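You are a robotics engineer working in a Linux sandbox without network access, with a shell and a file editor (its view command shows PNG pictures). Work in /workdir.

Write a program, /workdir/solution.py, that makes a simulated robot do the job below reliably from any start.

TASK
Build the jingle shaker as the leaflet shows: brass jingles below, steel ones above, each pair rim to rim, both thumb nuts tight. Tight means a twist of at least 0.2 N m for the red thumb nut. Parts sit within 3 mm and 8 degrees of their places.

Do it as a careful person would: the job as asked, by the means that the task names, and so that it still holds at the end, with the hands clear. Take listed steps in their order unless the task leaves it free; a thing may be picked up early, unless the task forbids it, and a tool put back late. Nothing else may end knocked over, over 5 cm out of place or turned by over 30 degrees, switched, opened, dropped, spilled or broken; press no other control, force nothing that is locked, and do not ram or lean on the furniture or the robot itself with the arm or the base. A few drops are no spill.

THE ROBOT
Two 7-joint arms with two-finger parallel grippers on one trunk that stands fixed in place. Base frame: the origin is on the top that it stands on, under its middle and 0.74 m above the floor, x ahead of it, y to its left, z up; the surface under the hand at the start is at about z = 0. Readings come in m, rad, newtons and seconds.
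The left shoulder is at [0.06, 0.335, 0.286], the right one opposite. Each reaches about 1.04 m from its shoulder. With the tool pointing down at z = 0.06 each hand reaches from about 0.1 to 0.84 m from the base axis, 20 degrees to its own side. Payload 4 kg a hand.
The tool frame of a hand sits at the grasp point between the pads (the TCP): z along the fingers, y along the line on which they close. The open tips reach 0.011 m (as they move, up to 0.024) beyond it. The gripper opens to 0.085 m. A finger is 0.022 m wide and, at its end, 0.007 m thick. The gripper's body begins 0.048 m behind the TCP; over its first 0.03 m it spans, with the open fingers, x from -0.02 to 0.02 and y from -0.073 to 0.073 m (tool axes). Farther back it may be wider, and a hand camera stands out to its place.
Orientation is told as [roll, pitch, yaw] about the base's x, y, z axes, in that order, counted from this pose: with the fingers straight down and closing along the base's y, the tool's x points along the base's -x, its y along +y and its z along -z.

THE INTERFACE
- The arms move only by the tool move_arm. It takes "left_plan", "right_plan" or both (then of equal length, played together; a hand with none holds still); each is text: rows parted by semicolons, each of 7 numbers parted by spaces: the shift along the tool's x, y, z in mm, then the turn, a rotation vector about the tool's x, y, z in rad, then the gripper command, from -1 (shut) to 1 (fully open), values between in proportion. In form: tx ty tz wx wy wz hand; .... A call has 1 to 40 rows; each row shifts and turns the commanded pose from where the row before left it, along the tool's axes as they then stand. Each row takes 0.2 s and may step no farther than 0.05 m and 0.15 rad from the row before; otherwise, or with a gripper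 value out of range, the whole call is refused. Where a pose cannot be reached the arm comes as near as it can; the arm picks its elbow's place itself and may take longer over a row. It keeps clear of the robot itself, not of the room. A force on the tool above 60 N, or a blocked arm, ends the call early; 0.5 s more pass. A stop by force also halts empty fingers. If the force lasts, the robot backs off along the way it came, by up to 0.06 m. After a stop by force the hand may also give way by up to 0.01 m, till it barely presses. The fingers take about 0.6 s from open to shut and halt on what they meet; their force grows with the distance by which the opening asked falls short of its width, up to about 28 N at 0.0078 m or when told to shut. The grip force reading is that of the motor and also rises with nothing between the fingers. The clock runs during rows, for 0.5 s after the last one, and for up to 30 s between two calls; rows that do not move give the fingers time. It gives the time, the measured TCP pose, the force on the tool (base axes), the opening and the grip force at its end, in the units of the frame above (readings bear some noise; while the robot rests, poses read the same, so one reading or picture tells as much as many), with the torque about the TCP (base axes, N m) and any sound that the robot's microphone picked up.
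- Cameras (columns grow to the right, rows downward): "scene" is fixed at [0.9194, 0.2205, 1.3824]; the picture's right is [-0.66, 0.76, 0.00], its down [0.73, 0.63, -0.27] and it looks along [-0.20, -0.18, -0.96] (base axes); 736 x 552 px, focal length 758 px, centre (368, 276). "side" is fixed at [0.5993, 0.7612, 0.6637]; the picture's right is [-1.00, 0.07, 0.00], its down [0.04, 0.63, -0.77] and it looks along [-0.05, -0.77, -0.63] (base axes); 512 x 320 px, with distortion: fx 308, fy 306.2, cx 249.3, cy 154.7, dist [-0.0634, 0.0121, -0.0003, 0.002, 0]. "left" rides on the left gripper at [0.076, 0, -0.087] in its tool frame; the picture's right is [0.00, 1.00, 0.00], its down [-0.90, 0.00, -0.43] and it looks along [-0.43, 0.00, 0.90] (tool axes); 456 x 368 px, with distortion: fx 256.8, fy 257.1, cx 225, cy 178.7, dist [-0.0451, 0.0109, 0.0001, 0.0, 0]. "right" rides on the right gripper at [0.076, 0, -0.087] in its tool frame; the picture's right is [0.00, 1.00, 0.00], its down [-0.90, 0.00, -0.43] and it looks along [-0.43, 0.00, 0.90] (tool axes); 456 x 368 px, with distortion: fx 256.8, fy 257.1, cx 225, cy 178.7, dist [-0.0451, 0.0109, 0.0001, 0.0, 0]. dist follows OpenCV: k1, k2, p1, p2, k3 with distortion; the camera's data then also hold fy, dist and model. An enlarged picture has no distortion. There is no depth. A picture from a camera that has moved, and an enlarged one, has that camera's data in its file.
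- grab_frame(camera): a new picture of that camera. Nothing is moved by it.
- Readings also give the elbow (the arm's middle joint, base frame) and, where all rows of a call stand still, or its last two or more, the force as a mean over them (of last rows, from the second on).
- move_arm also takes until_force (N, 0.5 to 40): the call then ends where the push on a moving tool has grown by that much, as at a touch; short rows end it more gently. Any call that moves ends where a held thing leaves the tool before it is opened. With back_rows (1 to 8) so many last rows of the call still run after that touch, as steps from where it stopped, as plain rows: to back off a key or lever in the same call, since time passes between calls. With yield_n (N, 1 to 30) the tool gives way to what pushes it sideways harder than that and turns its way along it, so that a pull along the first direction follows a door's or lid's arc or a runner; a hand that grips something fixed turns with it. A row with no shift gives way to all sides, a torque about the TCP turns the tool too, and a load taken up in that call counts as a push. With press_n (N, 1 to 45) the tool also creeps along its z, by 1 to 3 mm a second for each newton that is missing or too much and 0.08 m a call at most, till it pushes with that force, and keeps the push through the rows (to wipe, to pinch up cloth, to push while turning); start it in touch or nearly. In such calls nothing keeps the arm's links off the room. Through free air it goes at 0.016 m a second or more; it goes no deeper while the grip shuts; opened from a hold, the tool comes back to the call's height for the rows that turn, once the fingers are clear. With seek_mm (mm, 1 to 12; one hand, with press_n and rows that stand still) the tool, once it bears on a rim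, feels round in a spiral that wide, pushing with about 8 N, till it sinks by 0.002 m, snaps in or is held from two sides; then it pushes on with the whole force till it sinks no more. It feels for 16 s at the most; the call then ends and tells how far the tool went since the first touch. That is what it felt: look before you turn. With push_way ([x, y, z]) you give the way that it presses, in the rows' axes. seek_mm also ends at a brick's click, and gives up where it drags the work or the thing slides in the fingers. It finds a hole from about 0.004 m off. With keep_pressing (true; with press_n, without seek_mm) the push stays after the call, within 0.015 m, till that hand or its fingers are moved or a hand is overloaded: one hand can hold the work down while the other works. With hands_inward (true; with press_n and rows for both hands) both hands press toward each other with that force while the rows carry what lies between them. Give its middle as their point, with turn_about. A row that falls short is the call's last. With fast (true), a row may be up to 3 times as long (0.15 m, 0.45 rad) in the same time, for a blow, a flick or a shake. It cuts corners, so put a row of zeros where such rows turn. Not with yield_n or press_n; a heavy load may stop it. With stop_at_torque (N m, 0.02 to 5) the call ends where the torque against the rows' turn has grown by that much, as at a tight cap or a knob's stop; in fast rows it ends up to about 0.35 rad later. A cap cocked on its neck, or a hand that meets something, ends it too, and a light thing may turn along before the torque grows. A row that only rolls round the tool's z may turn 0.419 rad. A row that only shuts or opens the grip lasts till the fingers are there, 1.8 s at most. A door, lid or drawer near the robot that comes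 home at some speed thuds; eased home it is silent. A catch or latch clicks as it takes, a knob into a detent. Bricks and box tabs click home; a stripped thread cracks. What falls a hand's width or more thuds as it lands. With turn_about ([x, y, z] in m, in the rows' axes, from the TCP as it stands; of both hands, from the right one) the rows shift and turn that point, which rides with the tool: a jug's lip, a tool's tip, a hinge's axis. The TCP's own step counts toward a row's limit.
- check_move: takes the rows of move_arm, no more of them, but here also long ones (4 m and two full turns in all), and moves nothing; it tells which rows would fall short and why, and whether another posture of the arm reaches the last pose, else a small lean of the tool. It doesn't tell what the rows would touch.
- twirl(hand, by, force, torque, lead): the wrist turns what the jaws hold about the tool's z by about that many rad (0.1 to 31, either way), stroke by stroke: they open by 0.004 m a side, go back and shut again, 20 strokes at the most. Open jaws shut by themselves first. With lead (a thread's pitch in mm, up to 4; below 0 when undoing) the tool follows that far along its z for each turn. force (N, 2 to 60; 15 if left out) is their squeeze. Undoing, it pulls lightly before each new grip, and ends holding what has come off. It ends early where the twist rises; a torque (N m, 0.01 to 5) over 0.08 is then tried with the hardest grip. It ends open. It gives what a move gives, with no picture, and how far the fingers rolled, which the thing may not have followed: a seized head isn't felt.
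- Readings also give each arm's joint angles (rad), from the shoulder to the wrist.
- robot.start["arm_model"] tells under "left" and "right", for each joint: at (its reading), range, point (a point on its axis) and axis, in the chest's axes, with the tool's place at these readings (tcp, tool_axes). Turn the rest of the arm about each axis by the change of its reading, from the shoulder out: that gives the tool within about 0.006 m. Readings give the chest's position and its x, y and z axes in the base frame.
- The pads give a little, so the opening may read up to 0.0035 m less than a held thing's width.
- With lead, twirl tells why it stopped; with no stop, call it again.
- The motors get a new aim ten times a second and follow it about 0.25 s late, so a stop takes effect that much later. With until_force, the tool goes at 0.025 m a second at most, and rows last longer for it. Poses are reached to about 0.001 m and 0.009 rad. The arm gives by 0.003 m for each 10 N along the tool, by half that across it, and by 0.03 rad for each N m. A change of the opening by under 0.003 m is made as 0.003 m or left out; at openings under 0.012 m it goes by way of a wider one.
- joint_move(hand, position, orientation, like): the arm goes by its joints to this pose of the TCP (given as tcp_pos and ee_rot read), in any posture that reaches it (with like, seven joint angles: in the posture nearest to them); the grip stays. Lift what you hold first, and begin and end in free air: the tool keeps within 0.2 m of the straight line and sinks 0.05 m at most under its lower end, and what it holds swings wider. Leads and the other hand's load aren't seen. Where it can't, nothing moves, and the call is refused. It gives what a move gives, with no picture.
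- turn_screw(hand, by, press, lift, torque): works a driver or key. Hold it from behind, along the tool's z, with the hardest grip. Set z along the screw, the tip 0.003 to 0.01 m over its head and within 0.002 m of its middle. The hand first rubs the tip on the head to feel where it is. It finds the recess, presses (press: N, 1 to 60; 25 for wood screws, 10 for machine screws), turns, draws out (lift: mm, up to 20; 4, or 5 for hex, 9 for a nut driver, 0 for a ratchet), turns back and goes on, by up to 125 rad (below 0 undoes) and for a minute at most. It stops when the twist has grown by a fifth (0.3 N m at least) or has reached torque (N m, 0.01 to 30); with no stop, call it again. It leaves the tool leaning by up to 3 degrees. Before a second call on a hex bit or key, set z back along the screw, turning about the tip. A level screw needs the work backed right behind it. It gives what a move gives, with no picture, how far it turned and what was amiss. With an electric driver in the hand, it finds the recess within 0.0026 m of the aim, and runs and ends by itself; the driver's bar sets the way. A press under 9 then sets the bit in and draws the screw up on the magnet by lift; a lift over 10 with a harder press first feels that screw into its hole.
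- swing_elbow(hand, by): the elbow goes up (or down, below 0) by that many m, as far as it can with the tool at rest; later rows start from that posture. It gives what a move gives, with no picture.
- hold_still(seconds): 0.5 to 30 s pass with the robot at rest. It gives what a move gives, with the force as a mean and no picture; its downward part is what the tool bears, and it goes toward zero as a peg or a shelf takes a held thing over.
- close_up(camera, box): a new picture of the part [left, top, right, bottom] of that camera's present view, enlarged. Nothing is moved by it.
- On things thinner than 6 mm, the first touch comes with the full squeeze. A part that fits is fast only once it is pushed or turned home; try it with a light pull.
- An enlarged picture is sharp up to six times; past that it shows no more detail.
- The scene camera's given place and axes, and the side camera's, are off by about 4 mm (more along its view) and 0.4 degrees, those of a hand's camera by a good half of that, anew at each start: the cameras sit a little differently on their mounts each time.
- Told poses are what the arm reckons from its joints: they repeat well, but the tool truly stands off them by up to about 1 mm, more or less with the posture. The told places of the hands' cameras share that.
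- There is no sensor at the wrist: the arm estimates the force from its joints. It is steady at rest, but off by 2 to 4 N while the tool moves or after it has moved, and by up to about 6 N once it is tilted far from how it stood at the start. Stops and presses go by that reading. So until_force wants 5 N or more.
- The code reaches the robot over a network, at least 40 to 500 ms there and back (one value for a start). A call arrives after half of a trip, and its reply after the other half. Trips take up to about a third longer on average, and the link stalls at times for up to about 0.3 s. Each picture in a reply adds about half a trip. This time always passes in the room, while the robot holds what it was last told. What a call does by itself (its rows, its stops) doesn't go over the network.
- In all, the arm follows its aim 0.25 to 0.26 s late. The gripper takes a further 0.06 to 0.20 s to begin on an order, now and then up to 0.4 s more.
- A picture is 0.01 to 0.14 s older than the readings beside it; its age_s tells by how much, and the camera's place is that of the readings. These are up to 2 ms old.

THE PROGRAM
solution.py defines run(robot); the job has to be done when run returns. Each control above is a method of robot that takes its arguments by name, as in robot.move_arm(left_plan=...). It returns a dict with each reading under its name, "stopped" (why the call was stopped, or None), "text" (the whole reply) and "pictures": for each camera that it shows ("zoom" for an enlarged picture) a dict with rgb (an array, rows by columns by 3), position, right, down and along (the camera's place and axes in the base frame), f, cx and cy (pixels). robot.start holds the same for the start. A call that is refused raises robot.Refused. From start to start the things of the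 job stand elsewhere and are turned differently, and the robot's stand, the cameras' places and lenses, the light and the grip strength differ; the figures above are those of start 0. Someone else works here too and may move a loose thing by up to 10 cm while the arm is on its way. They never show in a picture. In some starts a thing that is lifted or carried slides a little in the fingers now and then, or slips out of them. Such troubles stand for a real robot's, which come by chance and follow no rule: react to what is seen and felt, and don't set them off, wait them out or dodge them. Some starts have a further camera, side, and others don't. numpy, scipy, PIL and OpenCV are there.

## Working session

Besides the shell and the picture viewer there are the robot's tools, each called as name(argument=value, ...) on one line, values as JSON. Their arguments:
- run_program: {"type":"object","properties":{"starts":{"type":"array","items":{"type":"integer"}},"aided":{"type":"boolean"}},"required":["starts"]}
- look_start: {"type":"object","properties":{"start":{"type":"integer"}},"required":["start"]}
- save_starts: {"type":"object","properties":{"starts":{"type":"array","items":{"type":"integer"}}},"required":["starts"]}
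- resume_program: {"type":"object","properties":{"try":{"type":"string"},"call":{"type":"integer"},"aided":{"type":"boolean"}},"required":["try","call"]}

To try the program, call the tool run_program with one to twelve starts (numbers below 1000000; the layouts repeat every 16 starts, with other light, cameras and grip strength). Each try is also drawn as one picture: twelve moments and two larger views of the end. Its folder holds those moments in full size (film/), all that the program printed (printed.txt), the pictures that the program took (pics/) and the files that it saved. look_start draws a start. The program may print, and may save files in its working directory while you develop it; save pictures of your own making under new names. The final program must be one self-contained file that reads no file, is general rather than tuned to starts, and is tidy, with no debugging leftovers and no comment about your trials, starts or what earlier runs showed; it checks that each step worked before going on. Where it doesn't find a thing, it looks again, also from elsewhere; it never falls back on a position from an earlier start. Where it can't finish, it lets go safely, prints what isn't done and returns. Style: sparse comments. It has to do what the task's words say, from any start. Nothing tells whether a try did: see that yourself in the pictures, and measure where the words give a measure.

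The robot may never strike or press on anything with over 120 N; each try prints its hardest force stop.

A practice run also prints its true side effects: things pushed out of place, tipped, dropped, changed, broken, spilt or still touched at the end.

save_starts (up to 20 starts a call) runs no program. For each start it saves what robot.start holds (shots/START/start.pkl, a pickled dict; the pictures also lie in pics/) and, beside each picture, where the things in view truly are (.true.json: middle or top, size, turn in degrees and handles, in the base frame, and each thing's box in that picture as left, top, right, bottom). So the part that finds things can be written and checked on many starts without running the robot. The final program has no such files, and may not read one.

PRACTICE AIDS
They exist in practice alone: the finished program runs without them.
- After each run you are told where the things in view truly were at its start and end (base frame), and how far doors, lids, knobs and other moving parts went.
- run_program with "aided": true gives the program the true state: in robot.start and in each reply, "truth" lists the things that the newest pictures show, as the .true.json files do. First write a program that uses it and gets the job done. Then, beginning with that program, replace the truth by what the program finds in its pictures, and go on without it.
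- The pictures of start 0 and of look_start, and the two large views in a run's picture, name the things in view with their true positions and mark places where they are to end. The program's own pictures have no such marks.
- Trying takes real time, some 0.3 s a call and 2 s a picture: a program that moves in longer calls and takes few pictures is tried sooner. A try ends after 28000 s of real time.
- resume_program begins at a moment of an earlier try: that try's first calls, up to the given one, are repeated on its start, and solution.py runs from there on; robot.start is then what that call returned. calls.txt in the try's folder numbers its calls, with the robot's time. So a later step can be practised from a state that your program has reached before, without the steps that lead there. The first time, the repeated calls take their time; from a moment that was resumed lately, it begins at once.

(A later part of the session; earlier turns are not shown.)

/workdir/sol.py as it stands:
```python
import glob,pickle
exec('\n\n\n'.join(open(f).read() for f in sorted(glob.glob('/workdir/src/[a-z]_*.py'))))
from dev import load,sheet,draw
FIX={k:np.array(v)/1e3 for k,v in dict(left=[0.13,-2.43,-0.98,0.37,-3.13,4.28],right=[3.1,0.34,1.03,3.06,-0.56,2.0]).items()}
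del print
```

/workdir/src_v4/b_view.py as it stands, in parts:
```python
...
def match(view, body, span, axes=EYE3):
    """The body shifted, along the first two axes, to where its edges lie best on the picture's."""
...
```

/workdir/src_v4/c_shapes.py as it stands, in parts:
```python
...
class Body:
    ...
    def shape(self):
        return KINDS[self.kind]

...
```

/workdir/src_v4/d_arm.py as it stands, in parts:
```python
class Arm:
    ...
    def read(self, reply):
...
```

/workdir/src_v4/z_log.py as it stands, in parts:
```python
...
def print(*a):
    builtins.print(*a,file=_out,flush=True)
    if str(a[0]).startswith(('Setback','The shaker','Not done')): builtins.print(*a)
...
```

View /tmp/a.png

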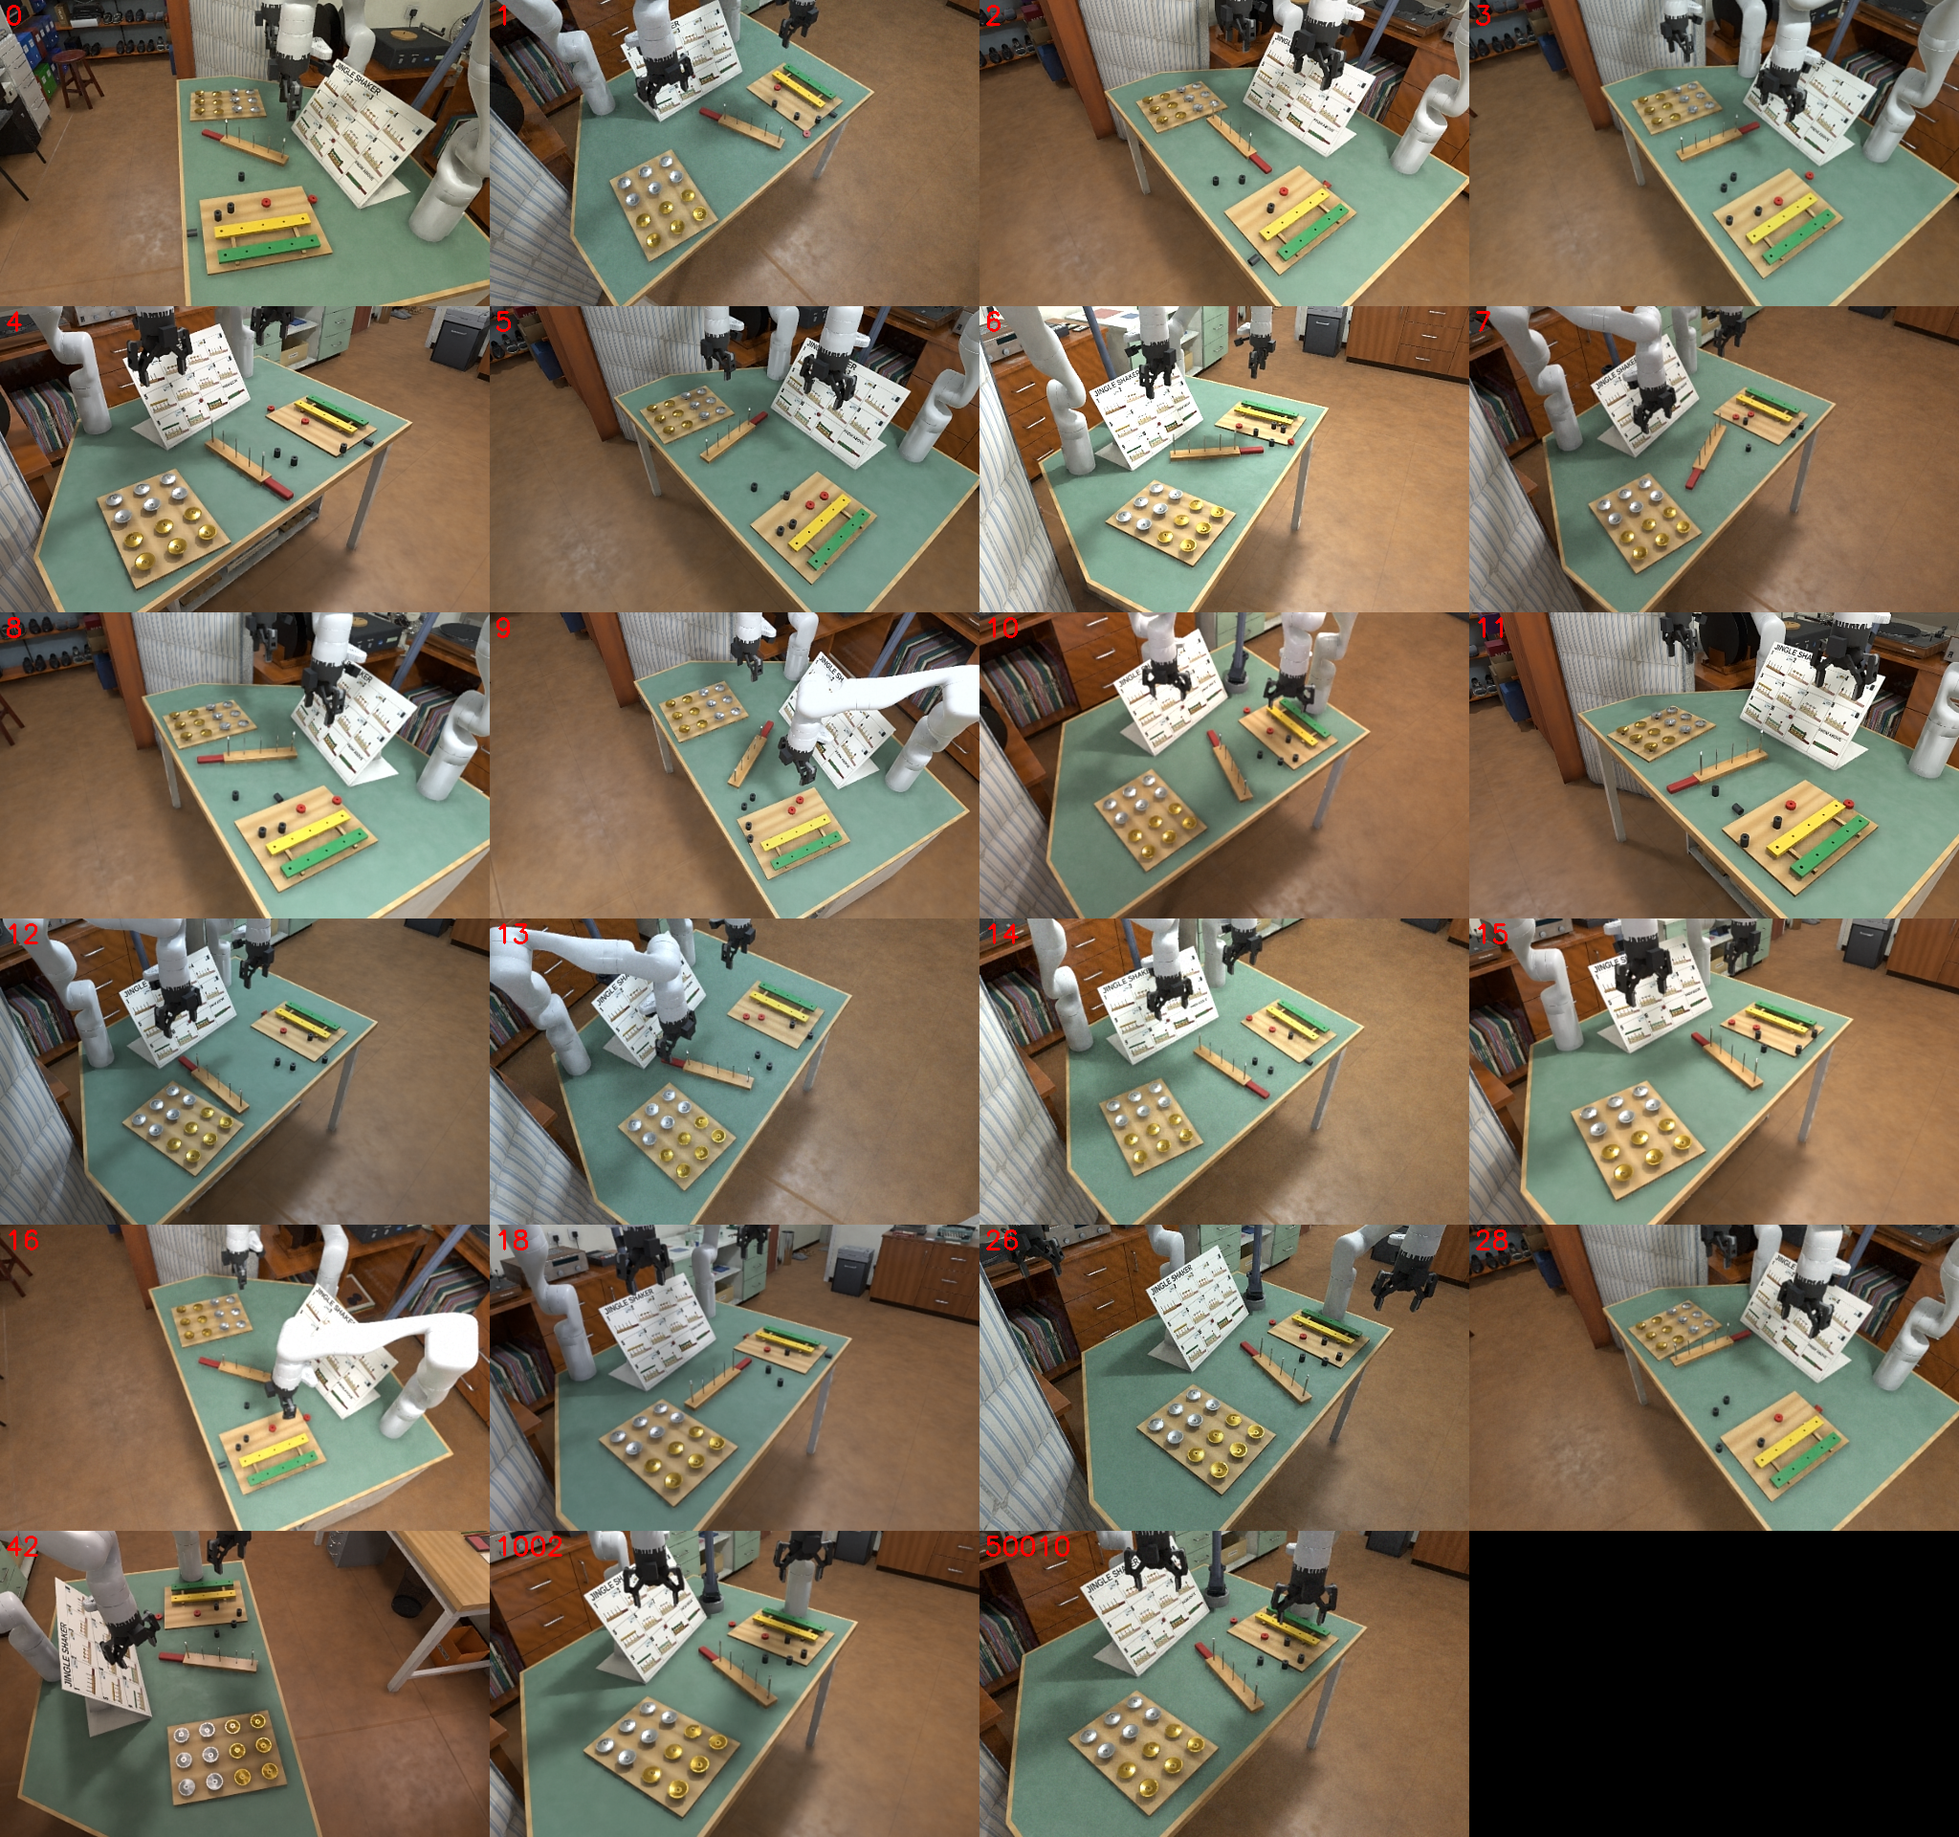

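```bash
cd /workdir && cat > /tmp/m.py <<'E'
import glob,re,numpy as np
eds=[];res=[];jumps=[]
for f in sorted(glob.glob('/workdir/runs/022_*/log.txt')+glob.glob('/workdir/runs/021_*/printed.txt')):
    L=open(f).read().splitlines(); last={}
    for i,l in enumerate(L):
        m=re.match(r'    ([lr]) (\S+) \[([^\]]*)\].* q \[([^\]]*)\] ed (\d+) gap (-?\d+)',l)
        if m:
            ed=int(m[5]); eds.append(ed); p=np.array(m[3].split(),float)
            if m[1] in last and ed-last[m[1]][0]>70: jumps.append((f.split('/')[-2],i+1,m[1],last[m[1]][0],ed,round(float(np.linalg.norm(p-last[m[1]][1])),2),last[m[1]][2],m[4]))
            last[m[1]]=(ed,p,m[4])
        if l.startswith('  elbow') and L[i-1].startswith('  elbow') and not (L[i-2].startswith('  elbow') and not L[i-3].startswith('  elbow')): res.append((float(L[i-1].split()[1]),float(l.split()[1])))
print(np.percentile(eds,[50,75,90,95,99,100]))
print(len(res),np.percentile([r[1] for r in res],[0,25,50,75,90,100]))
print(len(jumps))
for j in sorted(jumps,key=lambda j:-j[4])[:40]: print(*j)
E
python /tmp/m.py
```

```text
[ 29.  57.  94. 129. 207. 246.]
62 [0.0037  0.0279  0.04155 0.05475 0.06252 0.077  ]
345
022_start27 991 l 73 246 0.0  1.1  0.7  0.5  1.6 -0.4  1.  -0.8  0.2  1.  -1.3  1.5  1.   1.3  0.5
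022_start27 995 l 72 246 0.0  1.1  0.7  0.5  1.6 -0.4  1.  -0.8  0.2  1.  -1.3  1.5  1.   1.3  0.5
022_start27 993 l 72 245 0.0  1.1  0.7  0.5  1.6 -0.4  1.  -0.8  0.2  1.  -1.3  1.5  1.   1.3  0.5
021_start7 838 l 77 244 0.0  0.9  0.6  0.5  1.7 -0.4  0.9 -0.7 -0.1  1.  -1.2  1.7  1.   1.2  0.6
021_start7 840 l 76 244 0.0  0.9  0.6  0.5  1.7 -0.4  0.9 -0.7 -0.1  1.  -1.2  1.7  1.   1.2  0.6
022_start27 997 l 72 244 0.0  1.1  0.7  0.5  1.6 -0.4  1.  -0.8  0.2  1.  -1.2  1.5  1.   1.3  0.5
021_start7 842 l 76 243 0.0  0.9  0.6  0.5  1.7 -0.4  0.9 -0.7 -0.1  1.  -1.2  1.7  1.   1.2  0.6
021_start7 846 l 77 243 0.0  0.9  0.6  0.5  1.8 -0.4  0.9 -0.7 -0.1  1.  -1.2  1.7  1.   1.2  0.6
021_start7 844 l 77 242 0.0  0.9  0.6  0.5  1.7 -0.4  0.9 -0.7 -0.1  1.  -1.2  1.7  1.   1.2  0.6
021_start7 848 l 78 242 0.0  0.9  0.6  0.5  1.7 -0.4  0.9 -0.7 -0.1  1.  -1.2  1.7  1.   1.2  0.6
022_start27 981 l 76 242 0.0  1.1  0.7  0.5  1.6 -0.4  1.  -0.8  0.2  1.  -1.2  1.5  1.   1.3  0.5
022_start27 985 l 76 242 0.0  1.1  0.7  0.5  1.6 -0.4  1.  -0.8  0.2  1.  -1.2  1.5  1.   1.3  0.5
022_start34 825 l 72 241 0.0  0.9  0.7  0.5  1.5 -0.4  1.  -0.8  0.1  1.1 -1.3  1.5  1.   1.4  0.5
022_start27 983 l 76 240 0.0  1.1  0.7  0.5  1.6 -0.4  1.  -0.8  0.2  1.  -1.2  1.5  1.   1.3  0.5
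022_start27 987 l 76 240 0.0  1.1  0.7  0.5  1.6 -0.4  1.  -0.8  0.2  1.  -1.2  1.5  1.   1.3  0.5
022_start27 989 l 77 240 0.0  1.1  0.7  0.5  1.6 -0.4  1.  -0.8  0.2  1.  -1.2  1.5  1.   1.3  0.5
021_start15 729 l 73 239 0.0  1.   0.7  0.5  1.5 -0.4  1.  -0.9  0.2  1.1 -1.3  1.4  1.   1.4  0.5
022_start34 827 l 71 239 0.0  0.9  0.7  0.5  1.5 -0.4  1.  -0.8  0.1  1.1 -1.3  1.5  1.   1.4  0.5
022_start58 630 r 8 239 0.02  1.5  0.9  0.1  1.3  0.2  0.7 -0.7  1.   1.3 -1.3  1.3  1.6  1.3 -1.4
021_start15 733 l 75 238 0.0  1.   0.7  0.5  1.5 -0.4  1.  -0.9  0.2  1.1 -1.3  1.4  1.   1.4  0.5
021_start15 735 l 75 238 0.0  1.   0.7  0.5  1.5 -0.4  1.  -0.9  0.2  1.1 -1.3  1.4  1.   1.4  0.5
021_start15 731 l 73 237 0.0  1.   0.7  0.5  1.5 -0.4  1.  -0.9  0.2  1.1 -1.3  1.4  1.   1.4  0.5
021_start15 737 l 73 237 0.0  1.   0.7  0.5  1.5 -0.4  1.  -0.9  0.2  1.1 -1.2  1.4  1.   1.3  0.5
021_start15 739 l 74 237 0.0  1.   0.7  0.5  1.5 -0.4  1.  -0.9  0.2  1.1 -1.2  1.4  1.   1.3  0.5
021_start15 743 l 76 237 0.0  1.   0.7  0.5  1.5 -0.4  1.  -0.9  0.2  1.1 -1.2  1.4  1.   1.4  0.5
021_start7 836 l 81 237 0.0  0.9  0.6  0.5  1.7 -0.4  0.9 -0.7 -0.1  0.9 -1.2  1.7  1.   1.2  0.6
022_start27 979 l 82 237 0.0  1.1  0.7  0.5  1.6 -0.4  1.  -0.8  0.2  1.  -1.2  1.5  1.   1.3  0.5
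021_start14 868 r 85 236 0.0  0.5  0.6 -0.5  1.7  0.4  0.9  0.8  1.5  0.9  1.3  1.7 -0.9  1.2 -0.5
021_start14 870 r 84 236 0.0  0.5  0.6 -0.5  1.7  0.4  0.9  0.7  1.5  0.9  1.3  1.7 -0.9  1.2 -0.5
021_start14 878 r 86 236 0.0  0.5  0.7 -0.5  1.7  0.4  0.9  0.7  1.5  0.9  1.3  1.7 -0.9  1.2 -0.5
021_start15 741 l 74 236 0.0  1.   0.7  0.5  1.5 -0.4  1.  -0.9  0.2  1.1 -1.2  1.4  1.   1.3  0.5
021_start14 872 r 84 235 0.0  0.5  0.6 -0.5  1.7  0.4  0.9  0.7  1.5  0.9  1.3  1.7 -0.9  1.2 -0.5
021_start14 880 r 85 235 0.0  0.5  0.7 -0.5  1.7  0.4  0.9  0.7  1.5  0.9  1.3  1.7 -0.9  1.2 -0.5
021_start14 874 r 83 234 0.0  0.5  0.6 -0.5  1.7  0.4  0.9  0.7  1.5  0.9  1.3  1.7 -0.9  1.2 -0.5
021_start14 876 r 84 234 0.0  0.5  0.6 -0.5  1.7  0.4  0.9  0.7  1.5  0.9  1.3  1.7 -0.9  1.2 -0.5
022_start34 823 l 76 234 0.0  0.9  0.7  0.5  1.5 -0.4  1.  -0.8  0.1  1.1 -1.2  1.5  1.   1.3  0.5
021_start14 882 r 85 233 0.0  0.5  0.7 -0.5  1.7  0.4  0.9  0.7  1.5  0.9  1.3  1.7 -0.9  1.2 -0.5
021_start15 727 l 81 233 0.0  1.   0.7  0.5  1.5 -0.4  1.  -0.9  0.2  1.1 -1.2  1.4  1.   1.3  0.5
022_start17 774 r 87 233 0.0  0.4  0.7 -0.5  1.6  0.4  0.9  1.1  1.4  0.9  1.3  1.7 -0.9  1.3 -0.2
022_start17 778 r 88 233 0.0  0.4  0.7 -0.5  1.6  0.4  0.9  1.1  1.4  0.9  1.3  1.7 -0.9  1.3 -0.2
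```

```bash
cd /workdir && for spec in "20 568" "20 587" "20 855" "8 748" "5 333"; do set -- $spec; echo "--- $1 $2"; sed -n "$(($2-9)),$(($2))p" runs/022_start$1/log.txt | grep -v "^  travel" | sed -e 's/Tz.* w / w /' | cut -c1-200 | awk 'NR!=3 && NR!=4 && NR!=5'; done
```

```text
--- 20 568
    r 800.8 [ 0.5532 -0.2637  0.1465] e [ 0.3  1.3 -0.5] [0 3 4] F [-0.2 -0.1  0.9]  w 0.0564 0.1 q [ 0.3  0.6  0.2  1.6 -0.2  1.   0. ] ed 29 gap 85  
  FIT inspect #119 cup steel score 0.90 [ 534.1 -270.    15.4] d [-3.4 -5.  -7.3] tilt 0.5 
    r 807.8 [ 0.5348 -0.2699  0.0726] e [0.7 0.3 0.1] [1 2 2] F [-0.1 -1.2  0.9]  w 0.0564 0.1 q [ 0.3  0.7  0.2  1.7 -0.2  0.8  0.1] ed 32 gap 81  
  FIT before pick #120 cup steel score 0.85 [ 534.1 -270.    15.2] d [-0.   0.  -0.3] tilt 0.3 
    r 809.4 [ 0.5344 -0.2696  0.0627] e [0.3 0.4 0.5] [ 2 -2  4] F [ 0.1 -0.2  0.9]  w 0.0564 0.0 q [ 0.3  0.7  0.2  1.7 -0.2  0.7  0.1] ed 33 gap 80  
    r 811.4 [ 0.5341 -0.2701  0.0478] e [ 0.  -0.1 15.6] [-4 -7 -1] F [-0.1 -0.7  3. ]  w 0.0564 0.0 q [ 0.3  0.7  0.2  1.7 -0.2  0.7  0.1] ed 33 gap 78 stopped in row 6 (right hand): the force on the
--- 20 587
    r 832.1 [ 0.5534 -0.2649  0.1467] e [ 0.5  0.1 -0.3] [ 0  0 -2] F [ 0.6 -0.9 -0.8]  w 0.0564 0.0 q [ 0.3  0.6  0.2  1.6 -0.2  1.   0. ] ed 32 gap 85  
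  FIT inspect #122 cup steel score 0.90 [ 534.4 -270.3   15.2] d [-3.1 -5.2 -7.5] tilt 0.4 
    r 839.0 [ 0.5348 -0.27    0.0726] e [0.4 0.4 0.2] [ 1 -2 -2] F [-0.8 -0.3  2. ]  w 0.0564 0.1 q [ 0.2  0.7  0.1  1.7 -0.1  0.7  0.5] ed 8 gap 83  
  FIT before pick #123 cup steel score 0.90 [ 533.6 -270.    15.3] d [-0.8  0.3  0. ] tilt 0.2 
    r 840.6 [ 0.5333 -0.2693  0.0624] e [-0.3  0.7  0.2] [ 1  6 -2] F [-0.5 -0.7  2.2]  w 0.0564 0.1 q [ 0.2  0.7  0.1  1.7 -0.1  0.7  0.5] ed 8 gap 82  
    r 842.8 [ 0.5354 -0.2726  0.0464] e [ 1.8 -2.6 14.2] [-13  -6  -7] F [-0.5 -1.5  3.4]  w 0.0573 0.9 q [ 0.2  0.7  0.1  1.7 -0.1  0.7  0.4] ed 10 gap 80 stopped in row 7 (right hand): the force on 
--- 20 855
    r 1221.7 [ 0.4704 -0.4199  0.3897] e [ 0.4  0.1 -0.3] [-1 -4 -1] F [-0.7 -1.2  1. ]  w 0.0564 0.0 q [ 0.1  0.3  0.5  1.3 -0.1  1.6  0.1] ed 37 gap 32  
    l 1226.2 [ 0.4066 -0.2751  0.1385] e [ 0.5 -0.3 -0.4] [1 1 1] F [-0.4 -0.2  1.6]  w 0.0564 0.1 q [ 0.8  1.  -0.5  0.9  0.2  1.1  0.7] ed 75 gap 99  
    l 1232.6 [ 0.4064 -0.2751  0.0547] e [-0.1 -0.2 -0.8] [-1 -3  3] F [ 0.8 -1.5  0.6]  w 0.0564 0.1 q [ 0.7  1.1 -0.5  1.   0.3  0.9  0.7] ed 81 gap 93  
    l 1234.7 [ 0.4079 -0.2755  0.03  ] e [ 1.4 -0.6  4.5] [ -3 -11   6] F [-0.1  1.1  7. ]  w 0.0568 0.9 q [ 0.8  1.1 -0.5  1.1  0.3  0.8  0.7] ed 81 gap 91  
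Setback: the fingers met something beside the cup
--- 8 748
    r 1056.6 [ 0.5455 -0.1443  0.1473] e [ 0.7 -0.3  0.3] [ 0  0 -1] F [0.6 1.9 1.6]  w 0.0569 0.0 q [ 0.5  0.6  0.2  1.5 -0.1  1.   0.1] ed 20 gap 100  
  FIT inspect #171 cup steel score 0.87 [ 530.6 -149.9    6.4] d [ 0.1 -0.  -0.1] tilt 0.6 
  FIT before pick #172 cup steel score 0.83 [ 530.2 -150.1    6. ] d [-0.4 -0.2 -0.4] tilt 0.1 
    r 1065.0 [ 0.5305 -0.1495  0.053 ] e [ 0.3  0.6 -0.2] [-1  2  4] F [0.3 1.  1.7]  w 0.0569 0.1 q [ 0.5  0.8  0.2  1.6 -0.2  0.8  0.1] ed 28 gap 95  
    r 1067.2 [ 0.5303 -0.149   0.0288] e [0.1 1.1 5.6] [-4 -1  2] F [-1.5  1.1  3.2]  w 0.0569 0.3 q [ 0.5  0.8  0.2  1.6 -0.2  0.7  0.1] ed 28 gap 93 stopped in row 7 (right hand): the force on the t
Setback: the fingers met something beside the cup
--- 5 333
    r 424.2 [ 0.4782 -0.2157  0.1472] e [ 0.6 -0.3  0.2] [ 3 -2  0] F [-0.9 -1.5  0.5]  w 0.056 0.1 q [ 0.4  0.5  0.2  1.8 -0.1  0.9  0.2] ed 23 gap 121  
  FIT inspect #82 cup brass score 0.95 [ 463.5 -221.4    6.2] d [ 0.1 -0.1 -0.1] tilt 0.1 
  FIT before pick #83 cup brass score 0.95 [ 463.4 -221.7    5.9] d [-0.1 -0.2 -0.3] tilt 0.3 
    r 432.0 [ 0.4637 -0.222   0.0531] e [ 0.3 -0.3 -0.1] [ 1 -2 -2] F [1.3 0.5 0.8]  w 0.056 0.0 q [ 0.5  0.6  0.3  2.  -0.3  0.6 -0.2] ed 45 gap 116  
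    r 434.1 [ 0.4633 -0.2216  0.0288] e [-0.1  0.1  5.6] [-1 -2 -2] F [-0.6  0.5  2.8]  w 0.056 0.0 q [ 0.4  0.7  0.3  2.  -0.3  0.5 -0.2] ed 43 gap 114 stopped in row 7 (right hand): the force on the
Setback: the fingers met something beside the cup
```

```bash
cd /workdir && cat ov.py; grep -n "FIT before pick\|met something" runs/022_start20/log.txt | grep -B1 "met some" | grep FIT | cut -c1-120;  grep -n "FIT before pick\|met something" runs/022_start8/log.txt | grep -B1 "met some" | grep FIT | cut -c1-120; grep -n "FIT before pick\|met something" runs/022_start5/log.txt | grep -B1 "met some" | grep FIT | cut -c1-120; python ov.py 22.20 "[119,120,123]" 3 1; cp /tmp/a.png /tmp/a1.png;  python ov.py 22.8 "[171,172]" 3 1; cp /tmp/a.png /tmp/a2.png; python ov.py 22.5 "[82,83]" 3 1; cp /tmp/a.png /tmp/a3.png; python -c "
import cv2,numpy as np
I=[cv2.imread('/tmp/a%d.png'%i) for i in (1,2,3)]
w=max(i.shape[1] for i in I)
cv2.imwrite('/tmp/a.png',np.vstack([np.pad(i,((0,0),(0,w-i.shape[1]),(0,0))) for i in I]))"
```

```text
# usage: python ov.py RUN "[n,...]" [cols] [scale] [raw]
import sys; sys.path.insert(0,'/workdir')
from sol import *
def getview(log,n):
    d=[d for d in log if d.get('n')==n and 'jpg' in d][0]
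    v=View(dict(d,rgb=cv2.imdecode(d['jpg'],1)),d['mount']); v.d=d; v.n=n
    if 'tcp' in d:
        v=v.without([d['tcp']+lattice(lo-0.0004,hi+0.0004,(3,3,3))@d['R'].T for lo,hi in hand_boxes(d['w'])[:9]])
    return v
def getfits(log,n):
    out=[]
    for d in log:
        if d.get('n')==n and 'fit' in d:
            b=Body(d['kind'],d['p'],d['R'],d['colour']); b.score=d['score']; b.stack=[Body(k,p) for k,p in d['stack']]; b.tag=d['fit']
            b.ref=Body(d['ref_kind'],d['ref_p'],d['ref_R'],d['colour']); b.ref.stack=b.stack; out.append(b)
    return out
def overlay(v,bodies,s=1):
    im=cv2.resize((v.rgb*(1-0.25*v.hidden[...,None])).astype(np.uint8),None,fx=s,fy=s,interpolation=cv2.INTER_CUBIC)
    for b in bodies:
        P=b.edges(v.p)[0]; im=draw(v,P[v.shows(v.px(P))],(0,255,255) if b.kind=='nut' else (255,0,255),im,s)
    return im
if __name__=='__main__':
    log=load(sys.argv[1]); ims=[];lab=[]
    for n in eval(sys.argv[2]):
        v=getview(log,n); f=getfits(log,n)
        ims.append(overlay(v,[] if 'raw' in sys.argv else f,456/v.w)); lab.append('#%d '%n+' '.join('%s %.2f'%(b.tag,b.score) for b in f))
    sheet(ims,cols=int(sys.argv[3]) if len(sys.argv)>3 else 4,labels=lab,scale=float(sys.argv[4]) if len(sys.argv)>4 else 1)
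566:  FIT before pick #120 cup steel score 0.85 [ 534.1 -270.    15.2] d [-0.   0.  -0.3] tilt 0.3 
585:  FIT before pick #123 cup steel score 0.90 [ 533.6 -270.    15.3] d [-0.8  0.3  0. ] tilt 0.2 
852:  FIT before pick #190 cup steel score 0.88 [ 405.2 -279.7    5.9] d [ 0.4 -0.2 -0.5] tilt 0.2 
900:  FIT before pick #204 cup steel score 0.91 [ 404.5 -279.3    6.4] d [-0.3  0.1 -0. ] tilt 0.1 
948:  FIT before pick #218 cup steel score 0.84 [ 404.6 -278.7    6.3] d [-0.1  0.6 -0.2] tilt 0.2 
998:  FIT before pick #232 cup steel score 0.85 [ 405.3 -279.8    6. ] d [ 0.5 -0.3 -0.4] tilt 0.5 
1048:  FIT before pick #246 cup steel score 0.86 [ 405.3 -279.7    6. ] d [ 0.4 -0.3 -0.7] tilt 0.4 
1095:  FIT before pick #260 cup steel score 0.81 [ 405.4 -280.     6.1] d [ 0.6 -0.7 -0.4] tilt 0.2 
745:  FIT before pick #172 cup steel score 0.83 [ 530.2 -150.1    6. ] d [-0.4 -0.2 -0.4] tilt 0.1 
792:  FIT before pick #186 cup steel score 0.85 [ 530.2 -149.9    6. ] d [-0.4  0.  -0.5] tilt 0.1 
840:  FIT before pick #200 cup steel score 0.88 [ 530.3 -150.2    5.9] d [-0.4 -0.2 -0.6] tilt 0.4 
330:  FIT before pick #83 cup brass score 0.95 [ 463.4 -221.7    5.9] d [-0.1 -0.2 -0.3] tilt 0.3 
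378:  FIT before pick #97 cup brass score 0.94 [ 463.6 -221.6    6. ] d [ 0.2 -0.2 -0.3] tilt 0.3 
```

View /tmp/a.png

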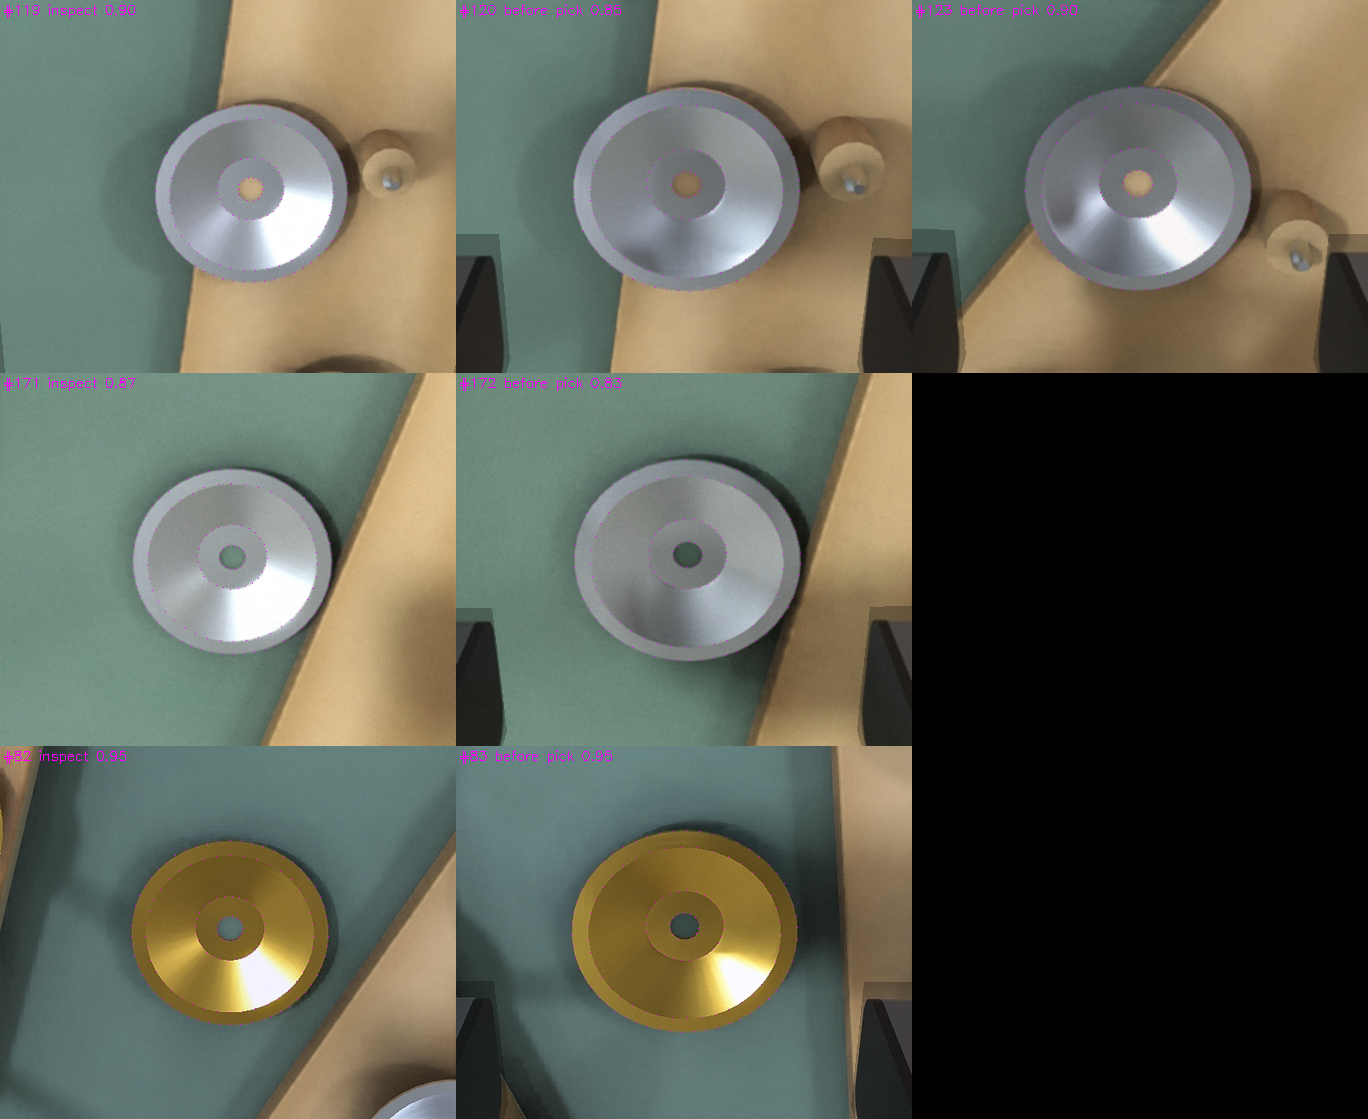

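```bash
cd /workdir && sed -n "318,460p" runs/022_start0/log.txt | grep "FIT\|Setback\|^way\|relay\|NOTE" | cut -c1-140 | head -40; sed -n "326,333p" runs/022_start0/log.txt | sed -e 's/Tz.* w / w /' | cut -c1-130; cat dry.py
```

```text
  FIT inspect #86 dome brass score 0.85 [ 611.3 -212.8    8.7] d [-4.  -2.2 -9.3] tilt 17.6 
way 0.4353 right [0.     0.     0.0169] 0.0
  FIT before pick #87 dome brass score 0.81 [ 610.9 -212.1    7.9] d [-0.5  0.6 -0.8] tilt 17.4 
Setback: the fingers did not close on the dome
  FIT inspect #90 dome brass score 0.86 [ 616.6 -210.1    8.1] d [-6.2 -2.1 -9.9] tilt 16.0 
way 2.4986 right [0.     0.     0.0169] 2.9716
  FIT before pick #91 dome brass score 0.81 [ 616.4 -210.3    7.6] d [-0.3 -0.2 -0.5] tilt 15.8 
Setback: the fingers did not close on the dome
  FIT inspect #93 dome brass score 0.84 [ 616.5 -208.7    6.1] d [ -6.   -0.8 -11.8] tilt 11.6 
way 4.4776 right [0.     0.     0.0169] 0.0
  FIT before pick #94 dome brass score 0.81 [ 616.5 -208.9    6.3] d [-0.1 -0.1  0.2] tilt 11.8 
Setback: the fingers did not close on the dome
  FIT inspect #96 dome brass score 0.85 [ 617.7 -207.9    6.5] d [ -4.8  -0.  -11.4] tilt 11.5 
way 3.9268 right [0.     0.     0.0169] 0.0
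  FIT before pick #97 dome brass score 0.81 [ 617.7 -208.3    6.2] d [-0.  -0.4 -0.3] tilt 11.7 
Setback: the fingers did not close on the dome
  FIT inspect #100 dome brass score 0.87 [ 661.9 -215.7    7.7] d [ -3.1  -2.7 -10.3] tilt 15.1 
way 0.3177 right [0.     0.     0.0169] 0.0
  FIT before pick #101 dome brass score 0.82 [ 661.4 -215.     6.9] d [-0.4  0.7 -0.8] tilt 15.1 
Setback: the right arm did not get where it was sent
  FIT inspect #103 dome brass score 0.87 [ 658.3 -212.3    7.2] d [ -4.2  -1.8 -10.8] tilt 13.0 
way 2.4523 right [0.     0.     0.0169] 2.9716
  FIT before pick #104 dome brass score 0.84 [ 657.9 -212.6    6.6] d [-0.4 -0.3 -0.5] tilt 13.4 
Setback: the fingers did not close on the dome
  FIT inspect #106 dome brass score 0.87 [ 658.5 -211.8    6.2] d [ -4.   -1.3 -11.7] tilt 12.6 
way 4.0751 right [0.     0.     0.0169] 2.9716
  FIT before pick #107 dome brass score 0.83 [ 658.2 -212.1    6.6] d [-0.3 -0.3  0.3] tilt 13.0 
Setback: the fingers did not close on the dome
    r 491.9 [ 0.6093 -0.2076  0.1392] e [0.4 0.7 0.2] [-3 -5 -4] F [ 2.8  1.  -0.1]  w 0.0557 0.1 q [ 0.3  0.7 -0.2  1.4  0.5  1. 
    r 495.6 [ 0.6094 -0.2083  0.0652] e [ 0.5  0.  -0.3] [-3 -4 -6] F [1.6 0.4 0.6]  w 0.0557 0.1 q [ 0.3  0.8 -0.1  1.5  0.5  0.9
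    r 496.6 [ 0.6094 -0.208   0.0652] e [ 0.5  0.3 -0.3] [-3 -5 -6] F [1.4 0.5 0.6]  w 0.0557 0.0 q [ 0.3  0.8 -0.1  1.5  0.5  0.9
  FIT before pick #87 dome brass score 0.81 [ 610.9 -212.1    7.9] d [-0.5  0.6 -0.8] tilt 17.4 
    r 498.0 [ 0.6088 -0.2072  0.0553] e [ 0.4  0.6 -0.2] [-1 -1 -3] F [ 1.6  0.9 -0.5]  w 0.0557 0.0 q [ 0.3  0.8 -0.1  1.5  0.5  
    r 500.1 [ 0.6086 -0.2074  0.0264] e [0.2 0.4 0.9] [-2  1 -4] F [-0.2  0.   2.8]  w 0.056 0.7 q [ 0.3  0.9 -0.1  1.5  0.6  0.8 
    r 502.1 [ 0.6105 -0.2033  0.0331] e [2.1 4.5 7.6] [  4 -11   2] F [-0.1  3.  12.3]  w 0.0 18.3 q [ 0.3  0.9 -0.1  1.5  0.6  0.
Setback: the fingers did not close on the dome
import sys,time,json; sys.path.insert(0,'/workdir')
from sol import *
class R:
    class Refused(Exception): pass
L=pickle.load(open('/workdir/layouts.pkl','rb'))
LY={0:((0.70,0.30),0.1),1:((0.69,0.30),0.0),2:((0.71,0.33),0.2),4:((0.72,0.28),0.1),8:((0.54,0.18),1.4),11:((0.63,0.09),1.5),14:((0.68,0.27),0.2)}
NT={0:((0.35,0.21),0.55,3.2),2:((0.37,0.25),1.05,3.2),12:((0.36,0.27),1.05,3.2),6:((0.67,0.11),0.5,0)}
said=[]
LOG.say=lambda *a:said.append(a)
def setup(s):
    r=R(); r.start=pickle.load(open('shots/%d/start.pkl'%s,'rb')); J=Job(r); l=L[s]
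    J.frame=Body('frame',*l['frame']); J.frame.stack=J.stack; J.leaflet=l['leaflet']; J.rests=l['rests']; J.bare=l['bare']; J.table=l['table']
    for a in J.arms:
        a.hazards=J.leaflet[J.leaflet[:,2]>0.1]; a.p,a.R=J.rest_pose(a); a.rebase(); a.elbow=a.posture(a.p,a.R)[1]; a.opening=a.width=0.05
    for t in json.load(open('shots/%d/pics/000_scene.true.json'%s))['things']:
        if 'jingle' in t['name'] and 'leaf' not in t['name']:
            k='dome' if t['tilt']>90 else 'cup'
            J.loose.append(Body(k,[*t['centre'][:2],0.02 if k=='dome' else 0.0273],EYE3,t['name'].split()[0]))
    for c,n in (('black',4),('red',2),('yellow',1),('green',1)):
        for k,cc,p,Rr,sc in [b for b in l['loose'] if b[1]==c and b[4]>0.6][:n]:
            b=Body(k,p,Rr,c); b.p[2]={'black':0.026,'red':0.015}.get(c,0.031)+(0.009 if c in('black','red') and abs(p[1]-0.24)<0.08 and p[0]<0.68 else 0)
            if c=='black' and s in LY and size(p[:2]-LY[s][0])<0.02:
                ax=heading(LY[s][1]); b=Body(k,np.r_[p[:2],0.01]+0.013*ax,turn(np.pi/2*across(ax)),c)
            if c=='red' and s in NT and size(p[:2]-NT[s][0])<0.02:
                b=Body(k,np.r_[p[:2],0.019],turn(NT[s][1]*across(heading(NT[s][2]))),c)
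            J.loose.append(b)
    for b in J.loose: b.score=1
    return J
if __name__=='__main__':
  for s in eval(sys.argv[1]):
    J=setup(s); t=time.time(); out=[]
    cal=[vantage(a,J.frame.world(0.05*UP),0.26,J.obstacles(a,neighbour=False),roll)[0] for a in J.arms for roll in (-1.4,0,1.4)]
    for seat in SEATS:
        c=[b for b in J.loose if (b.kind,b.colour)==(seat.kind,seat.colour)]
        if not c: out.append('-'); J.stack.append(seat); continue
        b=min(c,key=lambda b:size(b.p-J.frame.p)); txt=seat.kind[0]+':'
        vc=min(vantage(a,b.middle,0.3 if b.kind=='rail' else 0.21,J.obstacles(a,neighbour=False))[0] for a in J.arms)
        if vc>3: txt+='v%.0f '%vc
        for _ in range(4):
            said.clear()
            try: arm,hold,spot=J.next_carry(b,J.goal(seat))
            except Setback as e: txt+='FAIL(%.0f,%.0f)'%(said[0][1],said[1][1]); break
            J.loose.remove(b)
            if spot is None: txt+='%s%.1f'%(arm.name[0],said[0][1])+('p%.2f'%(np.pi-hold.tilt) if np.pi-hold.tilt>0.01 and hold.tilt>0.01 else ''); break
            txt+='(%.0f)%s%.1fp%.2f>'%(said[0][1],arm.name[0],said[1][1],np.pi-hold.tilt); b=spot; b.laid=True; b.score=1; J.loose.append(b)
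        out.append(txt); J.stack.append(seat)
    st=[]
    for nuts in ((J.stack[-1],[J.stack[-2]]),(J.stack[-2],[HANDLE,J.stack[-1]])):
        said.clear(); J.stances(*nuts); st.append(min(said[0][1]))
    print(s,'cal',np.round(cal,1),' '.join(out),st,'t%.0f'%(time.time()-t),flush=True)
```

```bash
cd /workdir && sed -n "1255,1330p" runs/022_start5/log.txt | grep -v "^  travel\|^    " | cut -c1-170 | head -40; tail -3 runs/022_start5/printed.txt; ls runs/022_start5/film
```

```text
  FIT seat #263 nut red score 0.98 [ 630.5 -132.1  111.6] d [-0.   0.2 -0.2] tilt 0.3 
=== SEAT 19 red nut [0.108  0.     0.1118] t 1739.1
  FIT inspect #264 nut red score 0.97 [465.9 234.3  23.6] d [ 0.9 -5.7 -3.9] tilt 0.1 
way 0.1385 right [0.0007 0.     0.0137] 2.9716
  FIT before pick #265 nut red score 0.99 [465.7 234.3  24.1] d [-0.2  0.   0.5] tilt 0.1 
NOTE DROP nut [ 0.401 -0.147  0.149] [ 0.122 -0.007  0.149]
Setback: the nut slipped out
survey False (0.7477554678916931, array([ 0.5225, -0.1425,  0.    ]), -3.043185307179587) True
loose red 0.37 (0.423 -0.110);
  FIT inspect #267 nut red score 0.00 [ 495.2 -145.1  105. ] d [0. 0. 0.] tilt 0.0 
  FIT inspect #268 nut red score 0.00 [ 551.  -139.8  105. ] d [0. 0. 0.] tilt 0.0 
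  FIT inspect #269 nut red score 0.00 [ 439.5 -150.4  105. ] d [0. 0. 0.] tilt 0.0 
  FIT inspect #270 nut red score 0.00 [ 523.1 -142.4  105. ] d [0. 0. 0.] tilt 0.0 
  FIT inspect #271 nut red score 0.00 [ 467.3 -147.7  105. ] d [0. 0. 0.] tilt 0.0 
survey False (0.7486894726753235, array([ 0.5225, -0.1425,  0.    ]), -3.043185307179587) True
loose red 0.37 (0.423 -0.110);
survey True (0.7485266923904419, array([ 0.5225, -0.1425,  0.    ]), -3.043185307179587) True
Setback: no red nut is to be found
Setback: no red nut is to be found
Not done. Parts not put on: red nut. Nuts not tight: 2.
00_0s.png
01_89s.png
02_222s.png
03_553s.png
04_839s.png
05_1181s.png
06_1616s.png
07_1824s.png
08_1884s.png
09_1989s.png
10_2051s.png
11_2149s.png
```

```bash
cd /workdir && sed -n "1330,1400p" runs/022_start5/log.txt | grep -v "^  travel\|^    " | cut -c1-170 | head -14; python -c "
import cv2,numpy as np
I=cv2.imread('runs/022_start5/film.png'); cv2.imwrite('/tmp/a.png',I[600:])"
```

```text
survey True (0.7485266923904419, array([ 0.5225, -0.1425,  0.    ]), -3.043185307179587) True
loose red 0.46 (0.418 -0.103);
  FIT inspect #282 nut red score 0.35 [ 423.5 -105.5   25.5] d [ 5.8  0.2 -1.2] tilt 25.7 
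Setback: no red nut is to be found
survey False (0.747992753982544, array([ 0.5225, -0.1425,  0.    ]), -3.043185307179587) True
loose red 0.38 (0.423 -0.110);
survey False (0.7471170425415039, array([ 0.5225, -0.1425,  0.    ]), -3.043185307179587) True
loose red 0.38 (0.423 -0.110);
survey True (0.7475284934043884, array([ 0.5225, -0.1425,  0.    ]), -3.043185307179587) True
loose red 0.45 (0.418 -0.103);
  FIT inspect #294 nut red score 0.36 [ 420.7 -110.3   22.2] d [ 5.6 -1.5 -1. ] tilt 64.8 
Setback: no red nut is to be found
survey False (0.749068021774292, array([ 0.5225, -0.1425,  0.    ]), -3.043185307179587) True
loose red 0.37 (0.423 -0.110);
```

View /workdir/runs/022_start5/film/11_2149s.png

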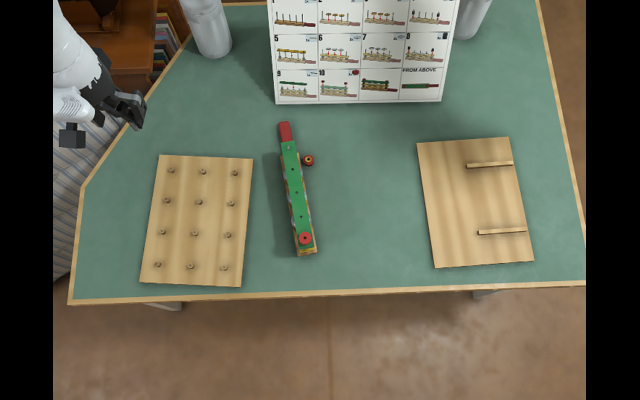

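```bash
cd /workdir && python ov.py 22.5 "[282,294]" 2 1.5; cat /tmp/loc.py
```

```text
import sys,time; sys.path.insert(0,'/workdir')
from ov import *
ims=[];lab=[]
for name in sys.argv[1:]:
    log=load(name)
    for e in log:
        if e.get('fit')=='inspect' and (e['score']<float(__import__('os').environ.get('T',0.7))):
            v=getview(log,e['n']); part=getfits(log,e['n'])[0]; ref=part.ref
            low=ref.hull()[:,2].min()
            if min(abs(low-z) for z in (0.018,0.054,0.09))<1e-5 and name=='20.3': ref.perch=low
            t=time.time(); b=locate(v,ref,0.03 if ref.kind=='rail' else 0.014)
            print(name,e['n'],part.kind,'%.2f'%part.score,'->',b.kind,'%.2f'%b.score,'tilt %.0f'%np.degrees(b.tilt),np.round(b.p*1000,1),paint_of(v,b),'%.1fs'%(time.time()-t))
```

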